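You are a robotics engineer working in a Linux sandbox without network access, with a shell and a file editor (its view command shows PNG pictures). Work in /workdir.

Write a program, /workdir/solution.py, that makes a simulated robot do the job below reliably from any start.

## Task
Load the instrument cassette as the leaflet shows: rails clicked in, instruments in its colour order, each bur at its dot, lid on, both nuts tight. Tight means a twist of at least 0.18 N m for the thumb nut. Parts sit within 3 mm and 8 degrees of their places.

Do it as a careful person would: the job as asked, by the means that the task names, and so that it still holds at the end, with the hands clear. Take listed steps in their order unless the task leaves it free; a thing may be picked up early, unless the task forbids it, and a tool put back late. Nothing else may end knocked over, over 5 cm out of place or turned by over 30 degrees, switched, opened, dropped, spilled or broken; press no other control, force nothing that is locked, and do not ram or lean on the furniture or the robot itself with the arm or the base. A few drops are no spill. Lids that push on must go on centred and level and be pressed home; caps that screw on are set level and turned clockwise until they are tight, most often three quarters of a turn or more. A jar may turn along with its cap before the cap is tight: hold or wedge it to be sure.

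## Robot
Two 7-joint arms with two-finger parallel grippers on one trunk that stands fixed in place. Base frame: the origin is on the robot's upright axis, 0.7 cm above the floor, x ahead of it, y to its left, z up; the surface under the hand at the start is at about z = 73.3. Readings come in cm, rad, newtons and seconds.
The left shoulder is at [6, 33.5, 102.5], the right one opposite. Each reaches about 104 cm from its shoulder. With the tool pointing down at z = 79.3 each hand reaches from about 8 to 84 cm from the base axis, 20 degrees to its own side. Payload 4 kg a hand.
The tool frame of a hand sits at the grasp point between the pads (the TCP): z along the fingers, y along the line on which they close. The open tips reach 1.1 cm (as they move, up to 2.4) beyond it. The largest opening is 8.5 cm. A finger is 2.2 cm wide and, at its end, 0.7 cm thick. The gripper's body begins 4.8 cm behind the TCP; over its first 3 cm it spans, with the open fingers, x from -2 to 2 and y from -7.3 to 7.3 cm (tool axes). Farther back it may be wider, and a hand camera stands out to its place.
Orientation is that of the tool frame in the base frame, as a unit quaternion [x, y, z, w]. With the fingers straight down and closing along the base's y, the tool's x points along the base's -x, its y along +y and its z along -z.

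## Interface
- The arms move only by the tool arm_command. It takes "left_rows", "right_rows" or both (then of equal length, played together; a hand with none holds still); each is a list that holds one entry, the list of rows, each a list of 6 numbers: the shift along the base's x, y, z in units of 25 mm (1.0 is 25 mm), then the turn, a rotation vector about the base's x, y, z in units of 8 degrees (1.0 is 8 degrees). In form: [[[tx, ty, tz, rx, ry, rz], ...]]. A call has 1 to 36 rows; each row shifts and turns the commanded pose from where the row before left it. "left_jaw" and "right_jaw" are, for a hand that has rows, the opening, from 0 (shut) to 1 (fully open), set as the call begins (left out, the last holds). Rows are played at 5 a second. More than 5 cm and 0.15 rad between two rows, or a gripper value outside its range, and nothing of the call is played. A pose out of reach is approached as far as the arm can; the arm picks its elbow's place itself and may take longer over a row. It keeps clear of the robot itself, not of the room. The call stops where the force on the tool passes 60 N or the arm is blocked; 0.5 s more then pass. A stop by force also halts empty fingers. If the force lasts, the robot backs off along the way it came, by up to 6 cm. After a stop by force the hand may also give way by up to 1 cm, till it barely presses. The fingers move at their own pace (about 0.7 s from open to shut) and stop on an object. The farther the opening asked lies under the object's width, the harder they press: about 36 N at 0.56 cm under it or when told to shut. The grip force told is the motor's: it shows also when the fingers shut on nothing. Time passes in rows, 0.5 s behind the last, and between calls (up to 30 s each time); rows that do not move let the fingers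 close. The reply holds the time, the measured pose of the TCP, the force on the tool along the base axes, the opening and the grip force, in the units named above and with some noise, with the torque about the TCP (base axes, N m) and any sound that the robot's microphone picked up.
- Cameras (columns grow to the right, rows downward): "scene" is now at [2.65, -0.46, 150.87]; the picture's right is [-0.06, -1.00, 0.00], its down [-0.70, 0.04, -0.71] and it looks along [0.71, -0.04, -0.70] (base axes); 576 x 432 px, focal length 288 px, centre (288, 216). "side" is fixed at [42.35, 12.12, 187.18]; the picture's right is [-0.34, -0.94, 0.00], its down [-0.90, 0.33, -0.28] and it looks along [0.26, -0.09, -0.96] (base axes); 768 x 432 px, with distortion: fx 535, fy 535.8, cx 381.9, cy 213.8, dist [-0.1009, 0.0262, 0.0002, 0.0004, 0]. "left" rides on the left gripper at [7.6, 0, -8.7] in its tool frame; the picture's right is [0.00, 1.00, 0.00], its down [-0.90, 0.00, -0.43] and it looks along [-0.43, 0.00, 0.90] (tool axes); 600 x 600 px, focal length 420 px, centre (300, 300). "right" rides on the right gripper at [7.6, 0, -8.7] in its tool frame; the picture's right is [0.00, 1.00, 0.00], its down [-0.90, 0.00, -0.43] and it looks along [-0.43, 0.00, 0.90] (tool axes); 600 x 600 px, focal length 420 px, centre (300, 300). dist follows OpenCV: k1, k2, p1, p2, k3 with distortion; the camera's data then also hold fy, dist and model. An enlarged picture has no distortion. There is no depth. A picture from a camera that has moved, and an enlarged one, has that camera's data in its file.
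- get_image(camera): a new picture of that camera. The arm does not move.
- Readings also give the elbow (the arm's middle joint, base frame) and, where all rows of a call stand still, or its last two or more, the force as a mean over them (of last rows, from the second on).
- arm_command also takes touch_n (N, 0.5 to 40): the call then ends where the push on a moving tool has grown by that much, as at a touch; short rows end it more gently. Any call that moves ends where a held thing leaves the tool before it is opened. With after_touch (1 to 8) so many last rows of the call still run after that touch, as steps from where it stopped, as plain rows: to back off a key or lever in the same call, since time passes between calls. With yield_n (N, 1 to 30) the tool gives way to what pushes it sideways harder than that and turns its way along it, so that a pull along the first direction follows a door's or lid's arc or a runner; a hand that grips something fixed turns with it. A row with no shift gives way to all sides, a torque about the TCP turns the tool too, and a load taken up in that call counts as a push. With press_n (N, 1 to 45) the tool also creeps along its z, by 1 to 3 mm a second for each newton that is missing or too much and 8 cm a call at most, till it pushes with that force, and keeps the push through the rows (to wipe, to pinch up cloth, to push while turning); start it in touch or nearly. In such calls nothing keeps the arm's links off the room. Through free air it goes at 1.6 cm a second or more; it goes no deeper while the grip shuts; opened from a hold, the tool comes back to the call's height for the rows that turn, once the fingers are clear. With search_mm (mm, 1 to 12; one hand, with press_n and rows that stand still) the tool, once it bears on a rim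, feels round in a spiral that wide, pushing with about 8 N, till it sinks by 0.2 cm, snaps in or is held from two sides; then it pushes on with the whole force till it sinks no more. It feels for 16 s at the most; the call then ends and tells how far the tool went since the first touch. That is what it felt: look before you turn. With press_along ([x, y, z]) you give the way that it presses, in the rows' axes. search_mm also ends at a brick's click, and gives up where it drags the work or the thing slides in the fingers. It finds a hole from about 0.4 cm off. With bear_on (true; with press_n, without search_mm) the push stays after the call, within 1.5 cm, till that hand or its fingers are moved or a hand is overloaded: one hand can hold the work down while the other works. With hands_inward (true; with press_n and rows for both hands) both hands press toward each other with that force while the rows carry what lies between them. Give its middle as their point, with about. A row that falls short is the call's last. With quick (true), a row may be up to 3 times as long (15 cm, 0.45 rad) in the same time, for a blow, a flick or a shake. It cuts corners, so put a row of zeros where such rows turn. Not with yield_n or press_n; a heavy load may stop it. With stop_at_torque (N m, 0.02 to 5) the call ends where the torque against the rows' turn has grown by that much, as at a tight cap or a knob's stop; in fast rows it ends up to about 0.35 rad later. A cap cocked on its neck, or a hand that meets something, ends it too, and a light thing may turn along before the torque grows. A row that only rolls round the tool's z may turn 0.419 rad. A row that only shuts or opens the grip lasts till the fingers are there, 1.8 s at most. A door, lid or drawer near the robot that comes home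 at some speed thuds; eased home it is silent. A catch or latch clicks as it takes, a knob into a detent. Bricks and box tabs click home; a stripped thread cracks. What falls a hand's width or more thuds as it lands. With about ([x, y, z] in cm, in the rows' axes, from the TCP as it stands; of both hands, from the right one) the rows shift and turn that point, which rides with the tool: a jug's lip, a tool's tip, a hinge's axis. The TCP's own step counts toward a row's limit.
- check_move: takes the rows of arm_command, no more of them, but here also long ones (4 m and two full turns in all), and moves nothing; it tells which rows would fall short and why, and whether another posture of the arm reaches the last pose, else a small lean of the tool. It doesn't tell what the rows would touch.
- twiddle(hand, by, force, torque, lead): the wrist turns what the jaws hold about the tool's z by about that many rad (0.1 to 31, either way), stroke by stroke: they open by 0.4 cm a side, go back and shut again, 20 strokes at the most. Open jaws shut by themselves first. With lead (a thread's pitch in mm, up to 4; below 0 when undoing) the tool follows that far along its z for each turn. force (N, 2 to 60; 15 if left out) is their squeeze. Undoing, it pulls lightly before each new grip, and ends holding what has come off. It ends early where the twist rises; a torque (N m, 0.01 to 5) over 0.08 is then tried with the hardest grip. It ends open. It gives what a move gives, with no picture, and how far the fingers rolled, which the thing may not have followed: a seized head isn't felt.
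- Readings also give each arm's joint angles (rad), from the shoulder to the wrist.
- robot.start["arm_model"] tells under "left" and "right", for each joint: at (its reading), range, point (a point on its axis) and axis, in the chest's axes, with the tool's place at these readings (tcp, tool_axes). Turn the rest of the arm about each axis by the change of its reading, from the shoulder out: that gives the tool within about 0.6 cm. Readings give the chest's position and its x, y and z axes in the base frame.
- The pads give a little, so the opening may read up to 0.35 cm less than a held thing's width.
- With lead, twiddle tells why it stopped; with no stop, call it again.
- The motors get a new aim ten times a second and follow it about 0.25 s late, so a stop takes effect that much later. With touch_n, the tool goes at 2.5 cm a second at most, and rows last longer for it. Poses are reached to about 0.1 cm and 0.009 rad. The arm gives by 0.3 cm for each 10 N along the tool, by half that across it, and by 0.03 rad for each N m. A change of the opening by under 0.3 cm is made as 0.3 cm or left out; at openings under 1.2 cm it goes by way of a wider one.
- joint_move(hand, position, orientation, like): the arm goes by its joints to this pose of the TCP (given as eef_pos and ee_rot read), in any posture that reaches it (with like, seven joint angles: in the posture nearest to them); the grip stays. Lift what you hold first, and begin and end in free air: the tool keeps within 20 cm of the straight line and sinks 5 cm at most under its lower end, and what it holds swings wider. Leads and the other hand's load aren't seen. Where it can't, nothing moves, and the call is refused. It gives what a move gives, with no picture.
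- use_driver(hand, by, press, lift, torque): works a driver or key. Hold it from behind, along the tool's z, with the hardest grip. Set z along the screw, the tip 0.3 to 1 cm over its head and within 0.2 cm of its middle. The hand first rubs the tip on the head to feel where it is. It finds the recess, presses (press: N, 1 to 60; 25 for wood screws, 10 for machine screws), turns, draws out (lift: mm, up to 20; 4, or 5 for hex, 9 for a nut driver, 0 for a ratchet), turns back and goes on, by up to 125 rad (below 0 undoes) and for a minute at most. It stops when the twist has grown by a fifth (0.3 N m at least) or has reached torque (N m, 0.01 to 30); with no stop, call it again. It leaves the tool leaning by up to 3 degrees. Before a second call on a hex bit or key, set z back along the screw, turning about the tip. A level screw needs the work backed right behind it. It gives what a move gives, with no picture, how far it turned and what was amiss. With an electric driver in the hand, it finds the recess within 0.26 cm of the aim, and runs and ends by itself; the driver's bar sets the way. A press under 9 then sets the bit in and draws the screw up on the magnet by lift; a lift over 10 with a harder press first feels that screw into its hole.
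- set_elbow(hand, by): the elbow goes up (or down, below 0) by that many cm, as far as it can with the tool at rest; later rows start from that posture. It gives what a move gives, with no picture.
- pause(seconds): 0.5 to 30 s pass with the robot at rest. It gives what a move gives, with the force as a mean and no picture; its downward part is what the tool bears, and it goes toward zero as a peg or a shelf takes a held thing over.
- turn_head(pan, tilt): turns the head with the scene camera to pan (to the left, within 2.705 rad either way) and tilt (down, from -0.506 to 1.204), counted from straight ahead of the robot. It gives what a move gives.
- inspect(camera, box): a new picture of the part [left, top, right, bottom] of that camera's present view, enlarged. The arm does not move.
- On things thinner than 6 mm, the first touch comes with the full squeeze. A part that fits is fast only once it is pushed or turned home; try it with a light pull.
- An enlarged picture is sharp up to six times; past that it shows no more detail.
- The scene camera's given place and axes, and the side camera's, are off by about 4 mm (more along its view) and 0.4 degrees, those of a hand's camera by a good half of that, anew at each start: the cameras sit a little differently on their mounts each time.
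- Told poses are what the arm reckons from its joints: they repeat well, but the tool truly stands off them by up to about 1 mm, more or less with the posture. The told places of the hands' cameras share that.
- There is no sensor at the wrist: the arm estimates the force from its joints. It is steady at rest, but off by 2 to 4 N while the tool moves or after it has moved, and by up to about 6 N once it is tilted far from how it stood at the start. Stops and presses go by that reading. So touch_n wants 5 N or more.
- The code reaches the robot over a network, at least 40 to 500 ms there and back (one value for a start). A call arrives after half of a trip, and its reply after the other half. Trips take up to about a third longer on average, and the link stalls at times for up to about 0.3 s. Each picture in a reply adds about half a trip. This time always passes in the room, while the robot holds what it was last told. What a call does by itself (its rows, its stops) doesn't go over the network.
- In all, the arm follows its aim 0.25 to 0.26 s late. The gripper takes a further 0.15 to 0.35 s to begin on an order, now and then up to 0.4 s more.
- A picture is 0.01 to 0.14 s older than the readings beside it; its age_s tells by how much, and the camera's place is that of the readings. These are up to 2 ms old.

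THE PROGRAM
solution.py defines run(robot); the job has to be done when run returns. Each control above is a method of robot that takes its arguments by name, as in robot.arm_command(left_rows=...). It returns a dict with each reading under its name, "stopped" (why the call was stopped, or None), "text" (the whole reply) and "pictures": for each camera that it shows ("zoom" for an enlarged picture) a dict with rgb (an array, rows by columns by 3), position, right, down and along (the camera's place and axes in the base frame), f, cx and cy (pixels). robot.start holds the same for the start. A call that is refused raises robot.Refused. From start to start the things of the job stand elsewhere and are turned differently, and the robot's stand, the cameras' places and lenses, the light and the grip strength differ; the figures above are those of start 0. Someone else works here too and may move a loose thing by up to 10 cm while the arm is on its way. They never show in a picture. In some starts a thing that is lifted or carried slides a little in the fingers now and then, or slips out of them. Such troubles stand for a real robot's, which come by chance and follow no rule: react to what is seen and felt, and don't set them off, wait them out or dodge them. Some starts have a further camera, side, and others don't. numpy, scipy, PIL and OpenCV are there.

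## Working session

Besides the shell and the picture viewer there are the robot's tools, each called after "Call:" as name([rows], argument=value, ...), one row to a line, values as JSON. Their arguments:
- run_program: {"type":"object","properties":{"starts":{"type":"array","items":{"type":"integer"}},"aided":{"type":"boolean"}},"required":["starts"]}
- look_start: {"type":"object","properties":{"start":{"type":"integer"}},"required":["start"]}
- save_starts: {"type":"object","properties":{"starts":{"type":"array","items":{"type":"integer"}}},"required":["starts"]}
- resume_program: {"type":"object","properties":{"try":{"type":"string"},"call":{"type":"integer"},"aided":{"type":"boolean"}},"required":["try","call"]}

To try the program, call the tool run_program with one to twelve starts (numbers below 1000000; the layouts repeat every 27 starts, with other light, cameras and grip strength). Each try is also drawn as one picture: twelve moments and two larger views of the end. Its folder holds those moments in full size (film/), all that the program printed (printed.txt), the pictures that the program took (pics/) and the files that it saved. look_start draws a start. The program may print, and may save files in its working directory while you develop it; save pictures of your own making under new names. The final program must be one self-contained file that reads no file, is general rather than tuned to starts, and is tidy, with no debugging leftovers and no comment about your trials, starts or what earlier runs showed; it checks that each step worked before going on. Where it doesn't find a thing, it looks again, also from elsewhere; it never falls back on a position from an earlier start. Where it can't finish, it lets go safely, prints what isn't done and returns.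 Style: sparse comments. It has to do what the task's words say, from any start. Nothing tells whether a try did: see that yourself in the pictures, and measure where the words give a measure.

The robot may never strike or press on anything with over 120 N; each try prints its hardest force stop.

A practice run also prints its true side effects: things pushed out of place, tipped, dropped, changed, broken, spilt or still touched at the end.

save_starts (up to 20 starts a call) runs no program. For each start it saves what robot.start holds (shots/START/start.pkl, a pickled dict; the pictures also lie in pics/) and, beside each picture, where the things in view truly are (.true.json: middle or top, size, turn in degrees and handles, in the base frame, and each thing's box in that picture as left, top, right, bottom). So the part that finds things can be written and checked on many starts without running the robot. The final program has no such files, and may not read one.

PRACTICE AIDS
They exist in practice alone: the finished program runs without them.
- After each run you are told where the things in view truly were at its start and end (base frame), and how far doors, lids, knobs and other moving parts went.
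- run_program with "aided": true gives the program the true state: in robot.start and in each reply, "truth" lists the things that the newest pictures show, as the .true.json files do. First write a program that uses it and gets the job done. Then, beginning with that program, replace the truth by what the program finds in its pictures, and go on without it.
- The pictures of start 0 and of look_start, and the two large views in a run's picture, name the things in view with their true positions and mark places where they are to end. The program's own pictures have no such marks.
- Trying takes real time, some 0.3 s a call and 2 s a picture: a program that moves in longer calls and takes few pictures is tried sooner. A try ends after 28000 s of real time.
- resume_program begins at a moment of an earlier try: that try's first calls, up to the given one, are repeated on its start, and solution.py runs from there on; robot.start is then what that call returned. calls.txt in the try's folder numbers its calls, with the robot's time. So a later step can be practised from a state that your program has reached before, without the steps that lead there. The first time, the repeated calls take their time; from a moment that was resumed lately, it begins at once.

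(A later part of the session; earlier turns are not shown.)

```bash
cd /workdir && cat src/c_vision.py
```

```text
# ---------------------------------------------------------------- vision

# Bounds of hue, saturation and value, once the table top has been scaled to white.
COLOURS = {
    'teal': (170, 196, .35, 1, .1, 2), 'blue': (208, 232, .3, 1, .15, 2), 'green': (95, 130, .22, 1, .15, 2),
    'purple': (255, 295, .18, 1, .2, 2), 'red': (-8, 7, .42, 1, .3, 2), 'orange': (19, 30, .57, 1, .55, 2),
    'yellow': (43, 56, .48, 1, .45, 2), 'gold': (37, 50, .55, 1, .35, 2), 'pink': (322, 352, .22, .6, .4, 2),
    'brown': (6, 19, .38, .75, .2, .9), 'wood': (24, 40, .2, .65, .25, 2), 'black': (-99, 459, 0, .4, 0, .38),
    'grey': (-99, 459, 0, .3, .4, .88), 'white': (-99, 459, 0, .16, .8, 2), 'steel': (-99, 459, 0, .3, .15, 2),
    'any': (-99, 459, 0, 1, 0, 2), 'mark': (-99, 459, 0, 1, 0, 2),
}
RANDOM = np.random.default_rng(0)


def likeness(rgb, colour):
    """How much each pixel looks like the colour, from 0 to 1."""
    low, high = np.float32(COLOURS[colour]).reshape(3, 2).T
    off = cv2.cvtColor(rgb, cv2.COLOR_RGB2HSV) - (low + high) / 2
    off[..., 0] = (off[..., 0] + 180) % 360 - 180
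    return np.clip(1 + ((high - low) / 2 - abs(off)) / np.float32([4, .08, .12]), 0, 1).min(-1) * (rgb[..., 0] > 0)


def table_colour(picture):
    pixels = picture['rgb'][::4, ::4].reshape(-1, 3).astype(float)
    return np.median(pixels[(np.ptp(pixels, axis=1) < .2 * pixels.max(1)) & (pixels.max(1) > 90)], axis=0)


class View:
    """A picture with its camera, and the shapes that may stand in the way."""

    def __init__(self, picture, white, blockers=()):
        axes = np.transpose([picture[key] for key in ('right', 'down', 'along')])
        self.pose = frame(Rotation.from_matrix(axes), picture['position'])
        self.focal, self.centre = picture['f'], np.array([picture['cx'], picture['cy']]) - .5
        self.rgb = cv2.GaussianBlur(np.float32((picture['rgb'] + 1.) / white), (0, 0), .8)
        self.rgb /= np.clip(np.percentile(self.rgb[::8, ::8].max(2), 65), .7, 1.3)
        self.blockers = list(blockers)

    @property
    def eye(self):
        return self.pose[:3, 3]

    def project(self, points):
        local = apply(inv(self.pose), points)
        return self.focal * local[..., :2] / np.maximum(local[..., 2:], .1) + self.centre

    def scale(self, point):
        """Pixels per cm at that point."""
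        return self.focal / norm(point - self.eye)

    def sample(self, pixels, image=None):
        return cv2.remap(self.rgb if image is None else image, np.float32(pixels), None, cv2.INTER_LINEAR)

    def shows(self, points, blockers=()):
        pixels = self.project(points)
        shown = ((pixels > 5) & (pixels < np.array(self.rgb.shape[1::-1]) - 6)).all(1)
        for shape, pose in [*self.blockers, *blockers]:
            shown &= ~shape.hides(pose, self.eye, points)
        return shown

    def without(self, things):
        """A copy in which the hands and these shapes are blacked out."""
        view = copy.copy(self)
        view.rgb = self.rgb.copy()
        for shape, pose in [*self.blockers, *things]:
            for _, corners in shape.pieces:
                if apply(inv(self.pose) @ pose, corners)[:, 2].min() > 3:
                    cv2.fillConvexPoly(view.rgb, cv2.convexHull(np.int32(self.project(apply(pose, corners)))), 0)
        return view

    def moved(self, motion):
        view = copy.copy(self)
        view.pose, view.blockers = motion @ self.pose, [(shape, motion @ pose) for shape, pose in self.blockers]
        return view

    def flatten(self, plane, reach, scale):
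        """The picture laid on the plane: rows run along its x, columns along its y, from -reach on."""
        steps = np.array([[0, 1 / scale, -reach], [1 / scale, 0, -reach], [0, 0, 0], [0, 0, 1]])
        lens = np.array([[self.focal, 0, self.centre[0], 0], [0, self.focal, self.centre[1], 0], [0, 0, 1, 0]])
        return cv2.warpPerspective(self.rgb, lens @ inv(self.pose) @ plane @ steps, (int(2 * reach * scale),) * 2,
                                   flags=cv2.WARP_INVERSE_MAP | cv2.INTER_LINEAR)

    def footprint(self, height):
        """The level frame at which the camera looks, and about how far around it the picture goes."""
        ray = self.pose[:3, :3] @ [*(np.array(self.rgb.shape[1::-1]) / 2 - self.centre) / self.focal, 1]
        depth = (height - self.eye[2]) / ray[2]
        return shift(*self.eye + depth * ray), .62 * depth * self.rgb.shape[1] / self.focal

    def outline(self, shape, pose, blockers):
        """Visible points on the shape's outline, with their outward normals and colours."""
        body = np.zeros(self.rgb.shape[:2], np.uint8)
        spacing = max(3, shape.radius * self.scale(pose[:3, 3]) / 40)
        parts = []
        for colour, corners in shape.pieces:
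            if colour:
                corners = apply(pose, corners)
                pixels = self.project(corners)
                ring = cv2.convexHull(np.float32(pixels), returnPoints=False)[:, 0]
                cv2.fillConvexPoly(body, np.int32(pixels[ring].round()), 1)
                ring = np.r_[ring, ring[0]]
                steps = np.diff(pixels[ring], axis=0)
                run = np.r_[0, np.cumsum(norm(steps, axis=1))]
                ticks = np.arange(0, .999 * run[-1], max(spacing, run[-1] / 500))
                parts.append((np.transpose([np.interp(ticks, run, c) for c in corners[ring].T]),
                              unit(steps[np.searchsorted(run, ticks, 'right') - 1])[:, ::-1] * (1, -1),
                              [colour] * len(ticks)))
        points, normals, colours = map(np.concatenate, zip(*parts))
        free = (self.sample([self.project(points) + 2.5 * normals], body)[0] == 0) | (colours == 'mark')
        keep = free & self.shows(points, blockers)
        return points[keep], normals[keep], colours[keep]

    def tint(self, point, radius):
        """The median colour around a point."""
        around = np.transpose(every(*[np.linspace(-.7, .7, 7) * radius * self.scale(point)] * 2))
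        return np.median(self.sample([self.project([point]) + around]), axis=1, keepdims=True)

    def edges(self, points, normals, colours, span):
        """Along each normal: edges with the colour on their inside, and the same less if it goes on outside."""
        lines = self.project(points)[:, None] + np.arange(-span, span + 1)[:, None] * normals[:, None]
        aside = 1.5 * normals[:, None, ::-1] * (1, -1)
        left, right = self.sample(lines + aside), self.sample(lines - aside)
        rgb = (left + right + self.sample(lines)) / 3
        across, along = norm(np.gradient(rgb, axis=1), axis=2), norm(left - right, axis=2) / 3
        strength = np.maximum(across - .7 * along - .004, 0) / (across + .02)
        strength *= across >= ndimage.maximum_filter1d(across, 3)
        like = np.zeros_like(strength)
        for colour in set(colours):
            like[colours == colour] = likeness(rgb[colours == colour], colour)
        strength *= .1 + .9 * np.maximum(np.roll(like, 2, 1), np.roll(like, 5, 1))
        return strength, strength * (1 - .6 * np.roll(like, -3, 1))


def fit(shape, pose, views, spread, axes=None, blockers=()):
    """The pose near this one whose outline lies best on the views' edges, and the share of it that does.

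    spread holds the likely shifts along, and turns about, the axes of a frame (the shape's own if none).
    """
    axes = pose @ shift(*shape.middle) if axes is None else axes
    spread, best, share = np.array(spread, float), np.zeros(6), 0

    def motion(step):
        return axes @ nudge(step * spread) @ inv(axes)

    for width in (1, .3, .08):
        moves = [motion(best + .01 * step) @ inv(motion(best)) for step in np.eye(6)]
        seen = [(view, *view.outline(shape, motion(best) @ pose, blockers)) for view in views]
        seen = [entry for entry in seen if len(entry[1]) > 5]
        if not seen:
            return pose, 0
        slopes = np.float32(np.hstack([
            [((view.project(apply(move, points)) - view.project(points)) * normals).sum(1) * 100 for move in moves]
            for view, points, normals, _ in seen]))
        sway = norm(slopes, axis=0) * width
        span = int(min(3 * sway.max(), 150)) + 10
        found, merit = map(np.vstack, zip(*(view.edges(*outline, span) for view, *outline in seen)))
        merit[:, :6] = merit[:, -6:] = 0
        starts = np.int32(np.arange(len(merit)) * merit.shape[1])

        def look_up(table, steps):
            return table.take(starts + np.clip(np.float32(steps) @ slopes + span + .5, 0, 2 * span).astype(np.int32))

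        cloud = np.vstack([np.zeros(6), RANDOM.normal(size=(int(600 + 2400 * width), 6)) * width])
        for generation in range(7):
            blur = int(max(3, .5 * np.median(sway) * .7 ** generation)) | 1
            table = ndimage.uniform_filter1d(ndimage.maximum_filter1d(merit, blur), blur)
            score = look_up(table, cloud).mean(1) - .003 * ((best + cloud) ** 2).sum(1)
            elite = cloud[np.argsort(-score)[:50]]
            a, b, c = elite[RANDOM.integers(50, size=(3, 450))]
            cloud = np.vstack([elite, a + (b - c) * RANDOM.uniform(.1, .7, (450, 1))])
        best = best + elite[0]
        slack = int(max(1.5, .04 * seen[0][0].scale(pose[:3, 3])) + .5)
        share = np.minimum(look_up(ndimage.maximum_filter1d(found, 2 * slack + 1), elite[:1]) / .3, 1).mean()
    return motion(best) @ pose, share


def find_dots(view, plane, reach):
    """Round dark dots on the plane, as points in space."""
    scale = 20
    grey = cv2.GaussianBlur(np.log(view.flatten(plane, reach, scale).mean(2) + .05), (0, 0), .09 * scale)
    gx, gy = np.gradient(grey)
    (xx, xy), yy = np.gradient(gx), np.gradient(gy, axis=1)
    mean, skew = (xx + yy) / 2, np.hypot((xx - yy) / 2, xy)
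    i, j = np.nonzero((mean == ndimage.maximum_filter(mean, 9)) & (mean > .01) & (skew < .25 * mean))
    places = np.c_[i - gx[i, j] / xx[i, j], j - gy[i, j] / yy[i, j]] / scale - reach
    return apply(plane, np.c_[places, 0 * i])


def fit_grid(view, pose, height, reach=13):
    """The pose of a thing that bears the dot grid at that height, or None.

    Of the ways in which the grid covers the dots equally well, the one nearest to the given pose is taken.
    """
    plane = pose @ shift(0, 0, height)
    dots = find_dots(view, plane, reach)
    places = apply(inv(plane), dots) @ [1, 1j, 0]
    pairs = cKDTree(dots).query_pairs(1.2 * DOT_PITCH, output_type='ndarray')
    links = places[pairs[:, 0]] - places[pairs[:, 1]]
    if len(links) < 25:
        return None
    way = np.exp(1j * np.angle((links ** 4).sum()) / 4)
    even = (abs(np.angle((links / way) ** 4)) < .5) & (abs(abs(links) / np.median(abs(links)) - 1) < .1)
    dots = dots[np.unique(pairs[even])]
    if len(dots) < 25:
        return None
    pixels = view.project(dots)
    dots = view.eye + (dots - view.eye) * DOT_PITCH / abs(links[even]).mean()
    crowd = cKDTree(dots).query_ball_point(dots, 2.5, return_length=True)
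    seed = dots[np.argmax(crowd - norm(dots - plane[:3, 3], axis=1))]
    start = lattice = shift(*seed - plane[:3, 3]) @ plane @ turn('z', np.angle(way, deg=True))
    for radius, slack in ((2.5, .2), (5, .2), (9, .15), (22, .12), (22, .05)):
        eye, local = apply(inv(lattice), [view.eye]), apply(inv(lattice), dots)
        local = eye + (local - eye) * eye[:, 2:] / (eye - local)[:, 2:]
        cells = np.round(local / DOT_PITCH)
        used = (norm(local - cells * DOT_PITCH, axis=1) < slack) & (norm(local, axis=1) < radius)

        def errors(step):
            seen = view.project(apply(start @ nudge(step), cells[used] * DOT_PITCH))
            return np.r_[(seen - pixels[used]).ravel(), step * (.1, .1, .5, .5, .5, .1)]

        lattice = start @ nudge(least_squares(errors, np.zeros(6), loss='soft_l1', f_scale=.3).x)
    if used.sum() < 25:
        return None
    quarter, i, j = every((0, 90, 180, 270), np.arange(-12.5, 13), np.arange(-12.5, 13))
    options = lattice @ shift(i * DOT_PITCH, j * DOT_PITCH, -height) @ turn('z', quarter)
    halves = np.where(quarter[:, None] % 180, DOT_COUNT[::-1], DOT_COUNT) / 2
    covered = (abs(cells[used, None, :2] - np.c_[i, j]) < halves).all(2).sum(0)
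    distance, angle = apart(options, pose)
    return options[np.argmax(covered - np.minimum(2 * distance, 1.5) - .02 * distance - .005 * angle)]


def spot_patches(view, shape, height):
    """Level frames on the patches that have about the shape's colour and size, x along their length."""
    scale, colour = 8, shape.pieces[0][0]
    size = np.ptp(np.vstack([points for c, points in shape.pieces if c == colour]), axis=0).max()
    plane, reach = view.footprint(height)
    mask = np.uint8(likeness(view.flatten(plane, reach, scale), colour) > .5)
    mask = cv2.morphologyEx(cv2.medianBlur(mask, 3), cv2.MORPH_OPEN, np.ones((3, 3)))
    spots = []
    for contour in cv2.findContours(mask, cv2.RETR_EXTERNAL, cv2.CHAIN_APPROX_SIMPLE)[0]:
        (y, x), sides, angle = cv2.minAreaRect(contour)
        length, width = max(sides) / scale, min(sides) / scale
        if .65 * size < length < size + 3 and .5 < width < 4.5:
            yaw = (90 if sides[0] > sides[1] else 0) - angle
            spots.append(plane @ shift(x / scale - reach, y / scale - reach, 0) @ turn('z', yaw))
    return spots


def spot_burs(view, shape, height):
    """Level frames on what looks most like this bur lying down, x from its shank to its head."""
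    scale, colour, radius = 16, shape.pieces[0][0], shape.halves[0, 0] - .03
    plane, reach = view.footprint(height)
    spots = []
    for yaw in np.arange(0, 180, 7.5):
        turned = plane @ turn('z', yaw)
        flat = view.flatten(turned, reach, scale)
        along, across = (np.sqrt(cv2.transform(cv2.Sobel(flat, -1, *order, scale=1 / 8) ** 2, np.ones((1, 3))))
                         for order in ((0, 1), (1, 0)))
        edge = cv2.dilate(np.maximum(across - along - .004, 0) / (across + .03), np.ones((1, 3)))
        sides, body = cv2.blur(edge, (1, scale + 1)), cv2.blur(likeness(flat, colour), (9, 15))

        def at(image, x, y):
            return np.roll(image, (-round(x * scale), -round(y * scale)), (0, 1))

        for way in (1, -1):
            score = at(body, .9 * way, 0) ** 3 * (1 - .7 * at(sides, -2.6 * way, 0))
            for side in (1, -1):
                score *= at(sides, .9 * way, radius * side) * np.sqrt(
                    at(sides, -.4 * way, .15 * side) * at(sides, -1.1 * way, .15 * side) + .01)
            for _ in range(3):
                i, j = np.unravel_index(score.argmax(), score.shape)
                spots.append((score[i, j], turned @ shift(i / scale - reach, j / scale - reach, 0)
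                              @ turn('z', 90 - 90 * way)))
                score[max(i - scale, 0):i + scale, max(j - scale, 0):j + scale] = 0
    best = []
    for score, spot in sorted(spots, key=lambda entry: -entry[0]):
        if score > .002 and len(best) < 4 and all(apart(spot, other)[0] > 1 for other in best):
            best.append(spot)
    return best
```

```bash
cd /workdir && cat src/d_arm.py src/e_parts.py
```

```text
# ---------------------------------------------------------------- the arms

UPPER_ARM, FOREARM, HAND_LENGTH = 42.08, 31.43, 30.95
NEAREST, FARTHEST = 30, 72.8
CAMERA = shift(7.6, 0, -8.7) @ turn('y', -25.5) @ turn('z', 90)
ELBOW_ROOM = 13                                   # least distance between the two arms' centre lines
SCATTER = np.array([.05, .05, .05, .3, .3, .3])   # how far a move ends off its aim by mere chance
STILL = [0.] * 6


class Camera:
    def __init__(self, cell, name, arm=None):
        self.cell, self.name, self.arm = cell, name, arm
        self.white = self.whole = None
        self.correction = np.eye(4)

    def look(self, target=None, size=None):
        """A view of everything, or an enlarged one of so many cm around the target."""
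        if target is None:
            picture = self.cell.call('get_image', camera=self.name)['pictures'][self.name]
        else:
            whole = copy.copy(self.whole or self.look())
            if self.arm:
                whole.pose = self.arm.tool @ CAMERA
            full = np.array(whole.rgb.shape[1::-1])
            half = full / 2 * np.clip(size * whole.scale(target) / full[0], 1 / 6, .99)
            centre = np.clip(whole.project([target])[0], half, full - half)
            picture = self.cell.call('inspect', camera=self.name,
                                     box=np.r_[centre - half, centre + half].tolist())['pictures']['zoom']
        if self.white is None:
            self.white = table_colour(picture)
        view = View(picture, self.white, [arm.obstacles()[0] for arm in self.cell.arms])
        view.pose = view.pose @ self.correction
        if target is None:
            self.whole = view
        return view


class Arm:
    """Kinematics and motion of one arm."""

    def __init__(self, cell, name):
        self.cell, self.name = cell, name
        self.side = 1 if name == 'left' else -1
        self.signs = np.array([-1, 1, 1, 1, 1, 1, 1] if name == 'left' else [1, 1, -1, 1, -1, 1, -1])
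        self.shoulder = np.array([6, 33 * self.side, 0]) + cell.readings['chest position']
        self.home = shift(*self.shoulder + (32, 15 * self.side, -2)) @ turn('z', 25 * self.side) @ DOWN
        self.aim = self.tool
        self.held = self.grip = None
        self.camera = Camera(cell, name, self)

    def reading(self, key):
        return np.array(self.cell.readings[f'{self.name}_{key}'])

    @property
    def tool(self):
        return frame(Rotation.from_quat(self.reading('ee_rot')), self.reading('eef_pos'))

    @property
    def joints(self):
        return self.reading('joint angles') * self.signs

    @property
    def opening(self):
        return float(self.reading('gripper_width'))

    @property
    def other(self):
        return next(arm for arm in self.cell.arms if arm is not self)

    def bodies(self):
        """The shapes that move with the tool, and their poses in its frame."""
        return [(gripper(self.opening), np.eye(4))] + ([(self.held.shape, self.grip)] if self.held else [])

    def wrist(self, poses):
        return poses[..., :3, 3] - HAND_LENGTH * poses[..., :3, 2] - self.shoulder

    def links(self, joints):
        pose = shift(*self.shoulder)
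        for axis, angle, length in zip('zyzyzyz', np.degrees(joints).T, (0, UPPER_ARM, 0, FOREARM, 0, HAND_LENGTH, 0)):
            pose = pose @ turn(axis, angle) @ shift(0, 0, length)
            yield pose

    def forward(self, joints):
        return [*self.links(joints)][-1] @ turn('z', 180)

    def skeleton(self, joints):
        """Points along the arm's centre line."""
        ends = np.stack([link[..., :3, 3] for link in self.links(joints)], -2)[..., ::2, None, :]
        points = ends[..., :-1, :, :] + np.diff(ends, axis=-3) * np.linspace(.125, 1, 8)[:, None]
        return points.reshape(*joints.shape[:-1], -1, 3)

    def room(self, joints, others):
        """How near each of these postures comes to the other arm in any of its."""
        return cKDTree(self.other.skeleton(others).reshape(-1, 3)).query(self.skeleton(joints))[0].min(-1)

    def posture(self, poses):
        """The easiest joint angles for each pose and their strain, infinite when out of reach."""
        swivel, flip = every(np.linspace(-.9, .9, 7), (1, -1))
        wrist = self.wrist(poses)[:, None]
        reach = norm(wrist, axis=-1)
        span, along = np.clip(reach, NEAREST, FARTHEST), unit(wrist)
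        bend = np.arccos((span ** 2 - UPPER_ARM ** 2 - FOREARM ** 2) / (2 * UPPER_ARM * FOREARM))
        rise = np.arccos((span ** 2 + UPPER_ARM ** 2 - FOREARM ** 2) / (2 * span * UPPER_ARM))[..., None]
        above = unit(UP - along[..., 2:] * along)
        elbow = along * np.cos(rise) + np.sin(rise) * (
            np.cos(swivel)[:, None] * above + np.sin(swivel)[:, None] * np.cross(along, above))
        q = np.zeros(elbow.shape[:2] + (7,))
        q[..., 0], q[..., 1], q[..., 3] = np.arctan2(elbow[..., 1], elbow[..., 0]), np.arccos(elbow[..., 2]), bend

        def pair(i):
            return (turn('z', np.degrees(q[..., i])) @ turn('y', np.degrees(q[..., i + 1])))[..., :3, :3]

        upper = pair(0)
        forearm = ((along * span[..., None] - UPPER_ARM * elbow)[..., None, :] @ upper)[..., 0, :]
        q[..., 2] = np.arctan2(forearm[..., 1], forearm[..., 0])
        rest = (upper @ pair(2)).swapaxes(-1, -2) @ (poses[:, None, :3, :3] * (-1, -1, 1))
        q[..., 4] = np.arctan2(flip * rest[..., 1, 2], flip * rest[..., 0, 2])
        q[..., 5] = flip * np.arccos(np.clip(rest[..., 2, 2], -1, 1))
        q[..., 6] = np.arctan2(flip * rest[..., 2, 1], -flip * rest[..., 2, 0])
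        excess = np.maximum(0, abs(q) - (2.5, 1.9, 2.5, 2.2, 2.4, 1.75, 2.5))
        strain = swivel ** 2 + .2 * q[..., 2] ** 2 + .15 * q[..., 4] ** 2 + 25 * (excess ** 2).sum(-1)
        strain += 20 * np.maximum(0, .35 - q[..., 1]) ** 2 + .1 * np.maximum(0, reach - 70) ** 2
        best = np.arange(len(q)), strain.argmin(1)
        return q[best], np.where((abs(reach - span)[:, 0] < .01) & (strain[best] < 3), strain[best], np.inf)

    def clearance(self, poses, obstacles, bodies=None):
        gaps = np.full(len(poses), np.inf)
        for (shape, offset), obstacle in itertools.product(bodies or self.bodies(), obstacles):
            gaps = np.minimum(gaps, shape.gap(poses @ offset, *obstacle))
        return gaps

    def aloft(self, poses):
        """The poses lifted to where hand and load pass over everything on the table."""
        lowest = np.min([shape.lowest(poses @ offset) for shape, offset in self.bodies()], axis=0)
        poses = raised(poses, np.maximum(0, self.cell.travel_height - lowest))
        wrist = self.wrist(poses)
        level = np.sqrt(np.maximum(np.clip(norm(wrist, axis=1), NEAREST, FARTHEST + .4) ** 2 - wrist[:, 2] ** 2, 1))
        poses[:, :2, 3] += unit(wrist[:, :2]) * level[:, None] - wrist[:, :2]
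        return poses

    def route(self, goal):
        """A path that is nearly straight in the joints and bends toward home where it must."""
        last, home = self.posture(np.array([goal, self.home]))[0]
        t = np.linspace(0, 1, 40)[:, None]
        for detour in (0, .3, .6, 1):
            joints = (1 - t) * self.joints + t * last
            joints += detour * 4 * t * (1 - t) * (home - joints)
            path = self.forward(joints)
            for end, wanted, weight in ((0, self.aim, 1 - t), (-1, goal, t)):
                error = Rotation.from_matrix(wanted[:3, :3] @ path[end, :3, :3].T).as_rotvec()
                path[:, :3, :3] = Rotation.from_rotvec(weight * error).as_matrix() @ path[:, :3, :3]
                path[:, :3, 3] += weight * (wanted[:3, 3] - path[end, :3, 3])
            path = self.aloft(path)
            gaps = self.clearance(path, self.cell.tall_things() + self.other.obstacles())
            if gaps.min() >= min(2, gaps[0], gaps[-1]) - .3:
                break
        return np.array([*path, goal]), joints

    def obstacles(self):
        return [(shape, self.tool @ offset) for shape, offset in self.bodies()]

    def rows(self, path, pace):
        path = np.array([self.aim, *path])
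        lengths, angles = apart(path[1:], path[:-1])
        clock = np.r_[0, np.cumsum(np.maximum(lengths / pace, angles / min(8, 2 + 4 * pace)) + 1e-6)]
        ticks = np.linspace(0, clock[-1], int(clock[-1]) + 2)
        turns = Slerp(clock, Rotation.from_matrix(path[:, :3, :3]))(ticks)
        places = np.transpose([np.interp(ticks, clock, path[:, i, 3]) for i in range(3)])
        return np.c_[np.diff(places, axis=0) / 2.5, (turns[1:] * turns[:-1].inv()).as_rotvec(degrees=True) / 8].tolist()

    def command(self, rows, **options):
        """Plays the rows and tells whether a touch ended them."""
        for first in range(0, len(rows), 36):
            reply = self.cell.call('arm_command', **{f'{self.name}_rows': [rows[first:first + 36]]}, **options)
            if reply['stopped'] or 'out of reach' in reply['text']:
                self.aim = self.tool
                if 'as much as was asked' in (reply['stopped'] or ''):
                    return True
                raise Setback(reply['stopped'] or f'the {self.name} arm does not reach there')
        return False

    def push(self, *path, pace=.2, **options):
        """Aims along the path; the arm gives where it meets something."""
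        rows, self.aim = self.rows(path, pace), path[-1]
        return self.command(rows + [STILL] * int(min(3, 1 + pace)), **options)

    def move(self, *path, pace=1.5, **options):
        """Goes through free air. What it misses by is made up for in the next move."""
        self.push(*path, pace=pace, **options)
        miss = inv(self.aim) @ self.tool
        miss = np.r_[miss[:3, 3], Rotation.from_matrix(miss[:3, :3]).as_rotvec(degrees=True)]
        self.aim = self.aim @ nudge(miss - np.clip(miss / 2, -SCATTER, SCATTER))
        if norm(miss[:3]) > 1.5 or norm(miss[3:]) > 5:
            raise Setback(f'the {self.name} arm was held up')

    def press(self, force):
        """Pushes down till the force is reached, and eases off."""
        start = self.aim
        if not self.push(raised(start, -force / 9), pace=.25, touch_n=force):
            self.push(start, pace=.8)

    def travel(self, goal, opening=None):
        path, joints = self.route(goal)
        if goal is not self.home and (self.clearance(path[10:], self.other.obstacles()).min() < 2
                                      or self.room(joints, self.other.joints).min() < ELBOW_ROOM):
            self.other.travel(self.other.home)
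            path = self.route(goal)[0]
        self.move(*path, pace=3 if self.held else 4.5, **self.jaw(opening))

    def jaw(self, opening):
        return {} if opening is None else {f'{self.name}_jaw': float(np.clip(opening / FULL_OPENING, 0, 1))}

    def set_opening(self, opening):
        self.command([STILL] * (3 + int(abs(opening - self.opening) / 2.5)), **self.jaw(opening))

    def rise(self):
        self.move(raised(self.aim, 1), self.aloft(raised(self.aim, 2)[None])[0])


# ---------------------------------------------------------------- how each part is held and seated

GRASP = np.dtype([('pose', float, (4, 4)), ('width', float), ('opening', float), ('give', float), ('cost', float)])
ALL_ROUND = np.arange(0, 360, 15)


def grasps(pinches, width, opening, give, cost):
    """Grasps in a part's frame. A pinch lies between the fingertips; give is how much higher it may be taken."""
    table = np.zeros(len(pinches), GRASP)
    table['pose'] = pinches @ shift(0, 0, -fingertip(width))
    table['width'], table['opening'], table['give'], table['cost'] = width, opening, give, cost
    return table


def from_above(width, opening, floor, give, places=(0,), yaws=(0, 180), leans=(0, 10, 20, 30, 40), cost=0):
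    """Grasps of an upright part that reach down to that height on it."""
    x, yaw, lean = every(places, yaws, np.union1d(leans, np.negative(leans)))
    height = floor + 1.1 * abs(np.sin(np.radians(lean)))
    return grasps(shift(x, 0, height) @ turn('z', yaw) @ turn('y', lean) @ DOWN, width, opening, give,
                  cost + abs(x) / 3 + (lean / 25) ** 2)


def from_aside(radius, height, opening, give, slants=(0, 20, 28, 36, 44), cost=0):
    """Grasps of a round part lying down. Slanted ones take it with the pads' lower corners."""
    roll, way, slant = every(ALL_ROUND, (1, -1), np.union1d(slants, np.negative(slants)))
    slide = .62 * way * np.sign(slant) * (radius < 1)
    depth = (radius - (1.1 - abs(slide)) * abs(np.sin(np.radians(slant)))) / np.cos(np.radians(slant))
    pinches = shift(0, 0, height) @ turn('z', roll) @ turn('y', way * (90 - slant)) @ DOWN @ shift(slide, 0, depth)
    return grasps(pinches, 2 * radius, opening, give, cost + (slant / 50) ** 2)


class Thing:
    def __init__(self, name, shape, pose=None):
        self.name, self.shape, self.pose = name, shape, pose

    @property
    def centre(self):
        return apply(self.pose, [self.shape.middle])[0]


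class Part(Thing):
    """Something to be loaded. Its seat is its final pose in the cassette's frame."""

    long_axis = 0                                 # which of its own axes that is
    lies = np.eye(4)[None]                        # the ways in which it may be found lying
    rests = np.eye(4)[None]                       # the ways in which it may be put down, best first
    symmetries = np.eye(4)[None]
    spread = (.3, .3, .6, 12, 4, 2)               # how far a first guess of its pose may be off
    entry = .4                                    # how far over its seat it is still free
    let_go = 0                                    # how far over its seat the fingers may have to leave it
    force = 40                                    # the push, in N, that takes it home
    clicks = False                                # whether it is then heard
    press_at = (0,)                               # where along its length it is pushed
    snug = False                                  # its grasps are made to just fit inside the cassette's rim

    def __init__(self, name, shape, seat=None):
        super().__init__(name, shape)
        self.seat, self.seated = seat, False

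    def tidy(self, pose):
        """Of the poses that look the same, the one that the grasps are written for."""
        return pose


class Rail(Part):
    lies = turn('x', np.arange(-135, 181, 45))
    rests = turn('x', [0, 90, -90])
    symmetries = turn('z', [0, 180])
    clicks, press_at = True, (-3.4, 3.4)

    def __init__(self, name, y):
        super().__init__(name, RAIL, shift(RAIL_X, y, FLOOR))
        x, side, yaw = every((0, -NOTCH_PITCH, NOTCH_PITCH), (1, -1), (1, -1))
        in_notches = (shift(x, -.6 * side, 1.8) @ turn('x', 45 * side) @ turn('z', 90 * yaw) @ DOWN
                      @ shift(-.4 * side * yaw, 0, .8))
        flat = from_above(1.8, 2.8, -.45, .4, places=(0, -3, 3), cost=1)
        self.grasps = np.concatenate([from_above(1.2, 2.2, .7, .2, places=(0, -1.1, 1.1, -3.4, 3.4)),
                                      grasps(in_notches, 3.45, 3.78, .15, 1 + abs(x) / 2), flat, flat])
        rolls = np.repeat(shift(0, 0, .9) @ self.rests[1:], len(flat), axis=0)
        self.grasps['pose'][-len(rolls):] = rolls @ self.grasps['pose'][-len(rolls):]


class Block(Part):
    lies = turn('z', [0, 180] * 4) @ turn('x', np.repeat([0, 90, 180, 270], 2))
    entry, snug, press_at = .5, True, (-3.5, 3.5)

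    def __init__(self):
        super().__init__('bur block', BLOCK, shift(5.8, -.4, FLOOR) @ turn('z', 90))
        self.grasps = from_above(2.2, 3.2, .75, .2, places=(0, -2, 2, -4, 4))


class Instrument(Part):
    spread = (.3, .3, .6, 0, 3, 2)
    entry, snug, force = 1.1, True, 25

    def __init__(self, colour):
        super().__init__(f'{colour} instrument', instrument(colour))
        self.colour = colour
        self.grasps = from_above(1, 2, -.4, .15, places=(0, -1.5, 1.5))

    def tidy(self, pose):
        along = pose[:3, 0] * (1 if pose[1, 0] > 0 else -1)
        return shift(*pose[:3, 3]) @ turn('z', heading(along)) @ turn('y', -np.degrees(np.arcsin(along[2])))


class Round(Part):
    long_axis = 2
    symmetries = turn('z', ALL_ROUND)

    def tidy(self, pose):
        tilt = np.degrees(np.arccos(np.clip(pose[2, 2], -1, 1)))
        return shift(*pose[:3, 3]) @ turn('z', heading(pose[:3, 2])) @ turn('y', tilt)


class Bur(Round):
    lies = rests = turn('y', [90])
    spread = (.15, .15, .7, 0, 8, 5)
    entry, let_go, force = 1.2, .4, 15

    def __init__(self, colour):
        super().__init__(f'{colour} bur', BURS[colour])
        self.colour = colour
        head, radius = self.shape.pieces[0][1], self.shape.halves[0, 0]
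        widest = head[head[:, 0] > radius - .065, 2].mean()
        roll, way = every(ALL_ROUND, (90, -90))
        self.grasps = np.concatenate([
            from_above(2 * radius, 2 * radius + 1, 2, .3, yaws=ALL_ROUND),
            from_aside(radius, widest, 2 * radius + 1, .3),
            from_aside(radius, widest, 2 * radius + .4, .3, cost=1),
            grasps(shift(0, 0, 1.77) @ turn('z', roll) @ turn('x', way) @ shift(0, 0, .45), 3.5, 4.5, .4, 3)])


class Lid(Part):
    entry, force = STUD_TOP - RIM, 15

    def __init__(self):
        super().__init__('lid', LID, shift(0, 0, RIM))
        self.grasps = np.concatenate([from_above(1.4, 3, LID_TOP + .2, 0),
                                      from_above(5, 6.4, LID_TOP + .2, 0, yaws=(90, 270), cost=.5)])


class Nut(Round):
    lies = turn('y', [0, 77, -77, 180])
    rests = turn('y', [0, 90])
    spread = (.4, .4, 1, 3, 3, 5)
    entry = 1.6

    def __init__(self, name, y):
        super().__init__(name, NUT, shift(0, y, RIM + .3))
        self.grasps = np.concatenate([from_above(2.5, 3.6, 3.25, 0, yaws=ALL_ROUND, leans=(0,)),
                                      from_aside(1.25, 3.4, 3.6, .8, cost=1)])
```

```bash
cd /workdir && cat src/f_cell.py
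```

```text
# ---------------------------------------------------------------- the workplace: finding things

ROUGH_TABLE = 73.3
PRINTED_HUES = {'red': 2, 'orange': 25, 'yellow': 48, 'green': 120, 'purple': 262}
DOT_TINTS = {'grey': (.93, .94, .98), 'gold': (1.09, .91, .47), 'white': (1.27, 1.25, 1.26),
             'brown': (.74, .52, .46), 'pink': (1.2, .84, .99), 'black': (.4, .4, .41)}


class Cell:
    """What is known of the table and the things on it, and how it is found out."""

    def __init__(self, robot):
        self.robot, self.readings = robot, dict(robot.start)
        self.arms = [Arm(self, 'left'), Arm(self, 'right')]
        self.head = Camera(self, 'scene')
        self.table = ROUGH_TABLE
        self.clicked = False                      # the part in work was last heard to click in, not to pop out
        self.cassette, self.leaflet = Thing('cassette', CASSETTE), Thing('leaflet', LEAFLET)
        self.boards = [Thing('plain board', PLAIN_BOARD), Thing('tool board', TOOL_BOARD)]
        self.rails = [Rail('right rail', -4), Rail('left rail', 4)]
        self.block, self.lid = Block(), Lid()
        self.instruments = [Instrument(colour) for colour in PRINTED_HUES]
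        self.burs = [Bur(colour) for colour in BURS]
        self.nuts = [Nut('left nut', STUD_Y), Nut('right nut', -STUD_Y)]

    @property
    def parts(self):
        return [*self.rails, self.block, *self.instruments, *self.burs, self.lid, *self.nuts]

    @property
    def travel_height(self):
        return self.table + 8

    def call(self, control, **arguments):
        reply = getattr(self.robot, control)(**arguments)
        self.readings.update(reply)
        for sound in re.findall('snap|click|pop', str(reply.get('heard'))):
            self.clicked = sound != 'pop'
        return reply

    def obstacles(self, *but):
        but += tuple(arm.held for arm in self.arms)
        return [(thing.shape, thing.pose) for thing in [self.cassette, self.leaflet, *self.boards, *self.parts]
                if thing.pose is not None and thing not in but]

    def tall_things(self):
        return [] if self.leaflet.pose is None else [(LEAFLET, self.leaflet.pose)]

    def nearest_arm(self, point):
        return min(self.arms, key=lambda arm: norm(point - arm.shoulder))

    def best_stance(self, arm, poses, costs, points, obstacles, others=None):
        """The cheapest tool pose that shows the arm the points and keeps it off these postures of the other."""
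        joints, strain = arm.posture(poses)
        costs = costs + strain + .4 * abs(joints - arm.joints).max(1)
        if others is not None:
            costs += (np.maximum(0, ELBOW_ROOM + 10 - arm.room(joints, others)) / 3) ** 2
        hand = gripper(arm.opening)
        costs[hand.lowest(poses) < self.travel_height - 1] = np.inf
        best, least = None, np.inf
        for i in np.argsort(costs)[:400]:
            if costs[i] >= least:
                break
            camera = poses[i] @ CAMERA
            local = apply(inv(camera), points)
            hidden = (abs(local[:, :2]) > .68 * local[:, 2:]).any(1)
            for shape, pose in [(hand, poses[i]), *obstacles]:
                hidden |= shape.hides(pose, camera[:3, 3], points)
            if costs[i] + 6 * hidden.mean() < least and arm.clearance(poses[i:i + 1], obstacles)[0] > 3:
                best, least = poses[i], costs[i] + 6 * hidden.mean()
        if best is None:
            raise Setback('there is no place to look from')
        return best

    @staticmethod
    def stances(target, distances, elevations):
        """Tool poses whose cameras have the target in the part of the picture that the fingers leave free."""
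        distance, elevation, azimuth, roll = every(distances, elevations, ALL_ROUND, ALL_ROUND[::2])
        cameras = (shift(*target) @ turn('z', azimuth) @ turn('y', 90 - elevation) @ DOWN @ shift(0, 0, -distance)
                   @ turn('z', roll) @ turn('x', -12))
        return cameras @ inv(CAMERA), abs(distance / distances[0] - 1) * 3 + abs(elevation - elevations[0]) / 20

    def go_over(self, arm, target, distance, points=None):
        poses, costs = self.stances(target, (distance, 1.2 * distance), (90, 80, 70, 60, 50))
        points = [target] if points is None else points
        arm.travel(self.best_stance(arm, poses, costs, points, self.tall_things()), FULL_OPENING)

    def survey(self):
        for arm in self.arms:
            arm.travel(arm.home)
        overview = self.find_boards()
        self.cassette.pose = shift(*np.mean([board.pose[:3, 3] for board in self.boards], axis=0))
        for arm, board in zip(self.arms, self.boards):
            self.cassette.pose = self.find_cassette(arm, self.cassette.pose)
            self.calibrate(arm)
            if self.leaflet.pose is None:
                self.find_leaflet(overview)
            self.survey_board(arm, board)
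        self.read_leaflet()

    def find_boards(self):
        pan, tilt = self.readings['head pan, tilt']
        for aside in (0, .35, -.35):
            if aside:
                self.call('turn_head', pan=pan + aside, tilt=tilt)
            plane = self.head.look().footprint(self.table + 1)[0]
            view = self.head.look(plane[:3, 3] + (5, 0, 0), 140)
            scale, reach = 5, 70
            wood = np.uint8(likeness(view.flatten(plane, reach, scale), 'wood') > .5)
            wood = cv2.morphologyEx(cv2.medianBlur(wood, 5), cv2.MORPH_CLOSE, np.ones((3 * scale,) * 2))
            squares = [plane @ shift(x / scale - reach, y / scale - reach, -1) @ turn('z', (45 - angle) % 90 - 45)
                       for (y, x), sides, angle in map(cv2.minAreaRect, cv2.findContours(
                           wood, cv2.RETR_EXTERNAL, cv2.CHAIN_APPROX_SIMPLE)[0])
                       if 20 * scale < min(sides) and max(sides) < 33 * scale]
            if len(squares) >= 2:
                squares = sorted(squares, key=lambda pose: apart(pose, plane)[0])[:2]
                for board, pose in zip(self.boards, sorted(squares, key=lambda pose: -pose[1, 3])):
                    board.pose = pose
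                return view
        raise Setback('the boards with the parts are not in sight')

    def find_cassette(self, arm, near):
        for x, y in ((0, 0), (-10, 0), (0, -10), (0, 10), (8, 0)):
            place = shift(x, y, 0) @ near
            self.go_over(arm, place[:3, 3], 30, apply(place, box(11, 11, 0)))
            view = arm.camera.look()
            for reach in (13, 20):
                pose = fit_grid(view, place, RIM + LID_TOP if self.lid.seated else FLOOR, reach=reach)
                if pose is not None and abs(pose[2, 3] - self.table) < 3:
                    return pose
        raise Setback('the cassette is not in sight')

    def calibrate(self, arm):
        """Corrects the camera's mount, so that it shows the fingers where they are and the cassette level."""
        tool, camera = arm.tool, arm.camera
        views = [camera.look(apply(tool, [(0, 4.5 * side, .2)])[0], 5.5) for side in (1, -1)]
        for view in views:
            view.blockers = []
        seen, share = fit(pads(arm.opening), tool, views, (.25, .25, .3, 0, 0, 0))
        if share < .6:
            raise Setback(f'the {arm.name} camera does not show its fingers')
        tip = apply(tool, [UP])[0]
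        level = frame(Rotation.from_rotvec(np.cross(self.cassette.pose[:3, 2], UP)), tip) @ shift(*-tip)
        change = level @ tool @ inv(seen)
        camera.correction = camera.correction @ inv(views[0].pose) @ change @ views[0].pose
        self.cassette.pose = levelled(change @ self.cassette.pose)
        self.table = self.cassette.pose[2, 3]

    def find_leaflet(self, view):
        foot = shift(*self.cassette.pose[:3, 3] + (24, 0, .3))
        fits = [fit(LEAFLET, foot @ shift(0, y, 0) @ turn('y', 30), [view], (4, 5, .1, 0, 1.5, 6), foot)
                for y in (-5, 0, 5, 10)]
        self.leaflet.pose = max(fits, key=lambda result: result[1])[0]

    def read_leaflet(self):
        """Gives each instrument its notch, from the colour bars in the leaflet's fourth picture."""
        panel, scale = self.leaflet.pose @ shift(0, 13.5, 13.5) @ turn('y', 90), 16
        for arm in (*self.arms, None):
            flat = self.head.look(panel[:3, 3], 30).flatten(panel, 8, scale)
            hue, saturation, _ = cv2.split(cv2.cvtColor(flat / np.float32(np.percentile(flat, 80, (0, 1))), cv2.COLOR_RGB2HSV))
            bars = [ndimage.gaussian_filter(np.float32((abs((hue - PRINTED_HUES[part.colour] + 180) % 360 - 180) < 10)
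                                                       & (saturation > .25)), (.3 * scale, 1.5 * scale))
                    for part in self.instruments]
            places = np.array([np.unravel_index(bar.argmax(), bar.shape) for bar in bars]) / scale
            order = np.argsort(places[:, 0])
            if min(bar.max() for bar in bars) > .08 and (abs(np.diff(places[order], axis=0) - (.65, 0)) < (.4, 1.5)).all():
                self.instruments = [self.instruments[i] for i in order]
                for notch, part in zip(range(2, -3, -1), self.instruments):
                    part.seat = shift(RAIL_X + notch * NOTCH_PITCH, 0, FLOOR + 1.15) @ turn('z', 90)
                return
            if arm:
                arm.travel(arm.home)
        raise Setback('the leaflet cannot be read')

    def read_dots(self):
        """Gives each bur its hole, from the dots on the block."""
        block, arm = self.block, self.nearest_arm(self.boards[1].centre)
        dots, beside = (np.transpose(every(BLOCK_HOLES, y, 1.5)) for y in (.75, -.7))
        for distance in (24, 30, 38):
            self.go_over(arm, block.centre, distance, apply(raised(block.pose, .2), dots))
            view = arm.camera.look(block.centre, 17)
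            pose = fit(BLOCK, block.pose, [view], (.2, .2, .2, .5, .5, .5))[0]
            tints = np.array([view.tint(dot, .2).ravel() / view.tint(blue, .2).ravel()[2]
                              for dot, blue in zip(apply(pose, dots), apply(pose, beside))])
            misses = ((np.array([DOT_TINTS[part.colour] for part in self.burs])[:, None] - tints) ** 2).sum(2)
            burs, holes = linear_sum_assignment(misses)
            if np.sort(misses[burs, holes])[-2] < .12:
                for part, hole in zip(self.burs, holes):
                    part.seat = block.seat @ shift(BLOCK_HOLES[hole], 0, .3)
                return
        raise Setback('the dots on the block cannot be told apart')

    def survey_board(self, arm, board):
        board.pose[2, 3] = self.table
        self.go_over(arm, board.centre, 38, apply(board.pose, box(16, 16, 0)))
        view = arm.camera.look()
        board.pose = max((fit(board.shape, board.pose, [view], (1, 1, .05, 0, 0, 2)) for _ in range(2)),
                         key=lambda result: result[1])[0]
        for part in self.parts:
            if part.pose is None and part not in self.burs:
                pose = self.guess(part, view, board.centre)
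                if pose is not None and apart(pose, board.pose)[0] < 30:
                    part.pose = pose
        if board.shape is TOOL_BOARD:
            for place in apply(board.pose, [(10, 8, 1), (10, -8, 1)]):
                view = arm.camera.look(place, 24)
                for part in self.burs:
                    if part.pose is None:
                        part.pose = self.guess(part, view, place)

    def starts(self, part, view):
        """Rough poses at which the view may show the part, with how far off each may be."""
        shape, others = part.shape, [other for other in self.parts if other is not part and other.pose is not None]
        if isinstance(part, Bur):
            clutter = [(other.shape, other.pose) for other in others if other not in self.burs] + self.tall_things()
            if part.colour in ('grey', 'white') and norm(view.footprint(self.table)[0][:3, 3] - self.cassette.centre) > 10:
                clutter.append((CASSETTE, self.cassette.pose))
            spots = spot_burs(view.without(clutter), shape, self.table + 1.1)
            for hole in self.boards[1].pose @ RACK_HOLES:
                if self.has_colour(part, hole, view):
                    yield hole, hole, (.2, .2, .1, 1, 1, 0)
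        else:
            spots = spot_patches(view, shape, self.table + shape.centres[0, 2] + 1)
            spots = [spot for spot in spots if all(other.shape is not shape or norm(other.centre[:2] - spot[:2, 3]) > 2
                                                   for other in others)]
        for spot in spots:
            for lying in part.lies:
                yield spot @ lying @ shift(*-(shape.centres[0] if shape is NUT else shape.middle)), spot, part.spread

    @staticmethod
    def has_colour(part, pose, view):
        head = apply(pose, part.shape.centres[:1])
        if not view.shows(head)[0]:
            return False
        tint = view.tint(head[0], .4)
        shade = 'black' if tint.max() < .45 else 'grey' if tint.max() < .93 else 'white'
        return likeness(tint, part.colour).item() > .4 and part.colour not in {'black', 'grey', 'white'} - {shade}

    def guess(self, part, view, near, second=None):
        """The part's pose from a view, or two, or None."""
        if part is self.lid:
            for spot in spot_patches(view, LID, self.table + 5):
                start = raised(spot, -4.6) @ turn('z', -90 if spot[1, 0] > 0 else 90)
                pose = fit_grid(view, start, LID_TOP)
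                if pose is not None and apart(pose, start)[0] < 2:
                    return pose
            return None
        best, most = None, -np.inf
        views = [view] if second is None else [view, second]
        for start, axes, spread in self.starts(part, view):
            blockers = [(TOOL_BOARD, self.boards[1].pose)] * (start is axes)
            pose, share = fit(part.shape, start, views, spread, axes, blockers)
            merit = share - .003 * norm(axes[:3, 3] - near)
            if share > .6 and merit > most and (part not in self.burs or self.has_colour(part, pose, view)):
                best, most = part.tidy(pose), merit
        return best

    def examine(self, part):
        """Measures the part, about where it is believed to be, from two places of a camera."""
        arm, size = self.nearest_arm(part.centre), 2 * part.shape.radius + 4
        corners = apply(part.pose, part.shape.points[::5])
        self.go_over(arm, part.centre, max(22, 1.1 * size), corners)
        view = arm.camera.look(part.centre, size)
        pose = self.guess(part, view, part.centre)
        if pose is None:
            part.pose = self.guess(part, arm.camera.look(part.centre, size + 20), part.centre)
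            return False
        part.pose = pose
        if part is not self.lid:
            angle, length = every(ALL_ROUND, (11, 8))
            steps = turn('z', heading(pose[:3, part.long_axis]) + angle)[:, :3, 0] * length[:, None]
            costs = abs(np.cos(np.radians(angle))) * 1.5 - length / 5
            arm.travel(self.best_stance(arm, shift(*steps.T) @ arm.aim, costs, apply(raised(pose, .3), part.shape.points[::5]),
                                        self.obstacles(part)))
            part.pose = self.guess(part, view, part.centre, arm.camera.look(part.centre, size))
        return part.pose is not None

    def locate(self, part):
        near = self.cassette.centre if part.pose is None else part.centre
        for _ in range(3):
            if part.pose is not None and self.examine(part):
                return
        middle = np.mean([board.centre for board in self.boards], axis=0)
        places = middle + np.transpose(every((-22, -4, 14), np.arange(-50, 51, 20), 0))
        for place in sorted(places, key=lambda place: norm(place - near)):
            arm = self.nearest_arm(place)
            self.go_over(arm, place, 32, place + box(10, 10, 0))
            part.pose = self.guess(part, arm.camera.look(place, 26 + 2 * part.shape.radius), place)
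            if part.pose is not None and self.examine(part):
                return
        raise Setback(f'the {part.name} is not in sight')

    def base_of(self, part):
        """The thing against which the part's place is measured."""
        return self.block if part in self.burs else self.lid if part in self.nuts else self.cassette

    def seat_of(self, part):
        """The part's final pose; of equal ones, the nearest."""
        seats = self.cassette.pose @ part.seat @ part.symmetries
        return seats[apart(seats, part.pose)[1].argmin()]

    def offset(self, part, pose):
        """How far from its seat that pose is: sideways, upward at its highest end, and in angle."""
        error = inv(self.seat_of(part)) @ pose
        ends = apply(error, part.shape.points) - part.shape.points
        angle = np.degrees(np.arccos(min(1, error[2, 2]))) if isinstance(part, Round) else apart(error, np.eye(4))[1]
        return norm(apply(error, [part.shape.middle])[0, :2]), ends[:, 2].max(), angle

    def move_work(self, pose):
        """The cassette is now at that pose, with all that is in it."""
        motion = levelled(pose) @ inv(self.cassette.pose)
        for thing in [self.cassette, *(part for part in self.parts if part.seated)]:
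            thing.pose = motion @ thing.pose

    def register(self, arm, base):
        """The motion that takes the base from where the arm's camera shows it to where it is believed to be."""
        if base is self.block:
            held = [body for arm in self.arms for body in arm.obstacles()[1:]]
            seen, share = fit(BLOCK, base.pose, [arm.camera.look(base.centre, 18)], (.2, .2, .15, .3, .3, .5),
                              blockers=self.obstacles(base) + held)
            seen = seen if share > .55 else None
        else:
            seen = fit_grid(arm.camera.look(base.centre, 25), base.pose, LID_TOP if base is self.lid else FLOOR)
        if seen is not None and np.greater(apart(seen, base.pose), (.7, 3)).any():
            raise Setback('the cassette has moved')
        return None if seen is None else base.pose @ inv(seen)

    def post_watcher(self, holder, tools, part, pose):
        """Sets the other hand's camera on the part, as the holder will have it at the last of these tool poses."""
        watcher = holder.other
        points = apply(pose, np.transpose(every(0, 0, (.1, .6, 1.2, 1.8))) if isinstance(part, Round) else part.shape.points)
        target = points.mean(0)
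        poses, costs = self.stances(target, (30, 38), (45, 35, 55))
        poses, costs = np.concatenate([[watcher.aim], poses]), np.r_[-.5, costs]
        rays = (poses @ CAMERA)[:, :3, 3] - target
        costs += 4 * (1 - norm(np.cross(unit(rays), unit((tools[-1] @ CAMERA)[:3, 3] - target)), axis=1))
        costs[(norm(rays, axis=1) > 44) | (abs(unit(rays)[:, 2] - .68) > .2)] = np.inf
        stance = self.best_stance(watcher, poses, costs, points, [*self.obstacles(part), (gripper(2), tools[-1])],
                                  np.linspace(*holder.posture(tools)[0], 5))
        if (stance != watcher.aim).any():
            watcher.travel(stance, FULL_OPENING)
```

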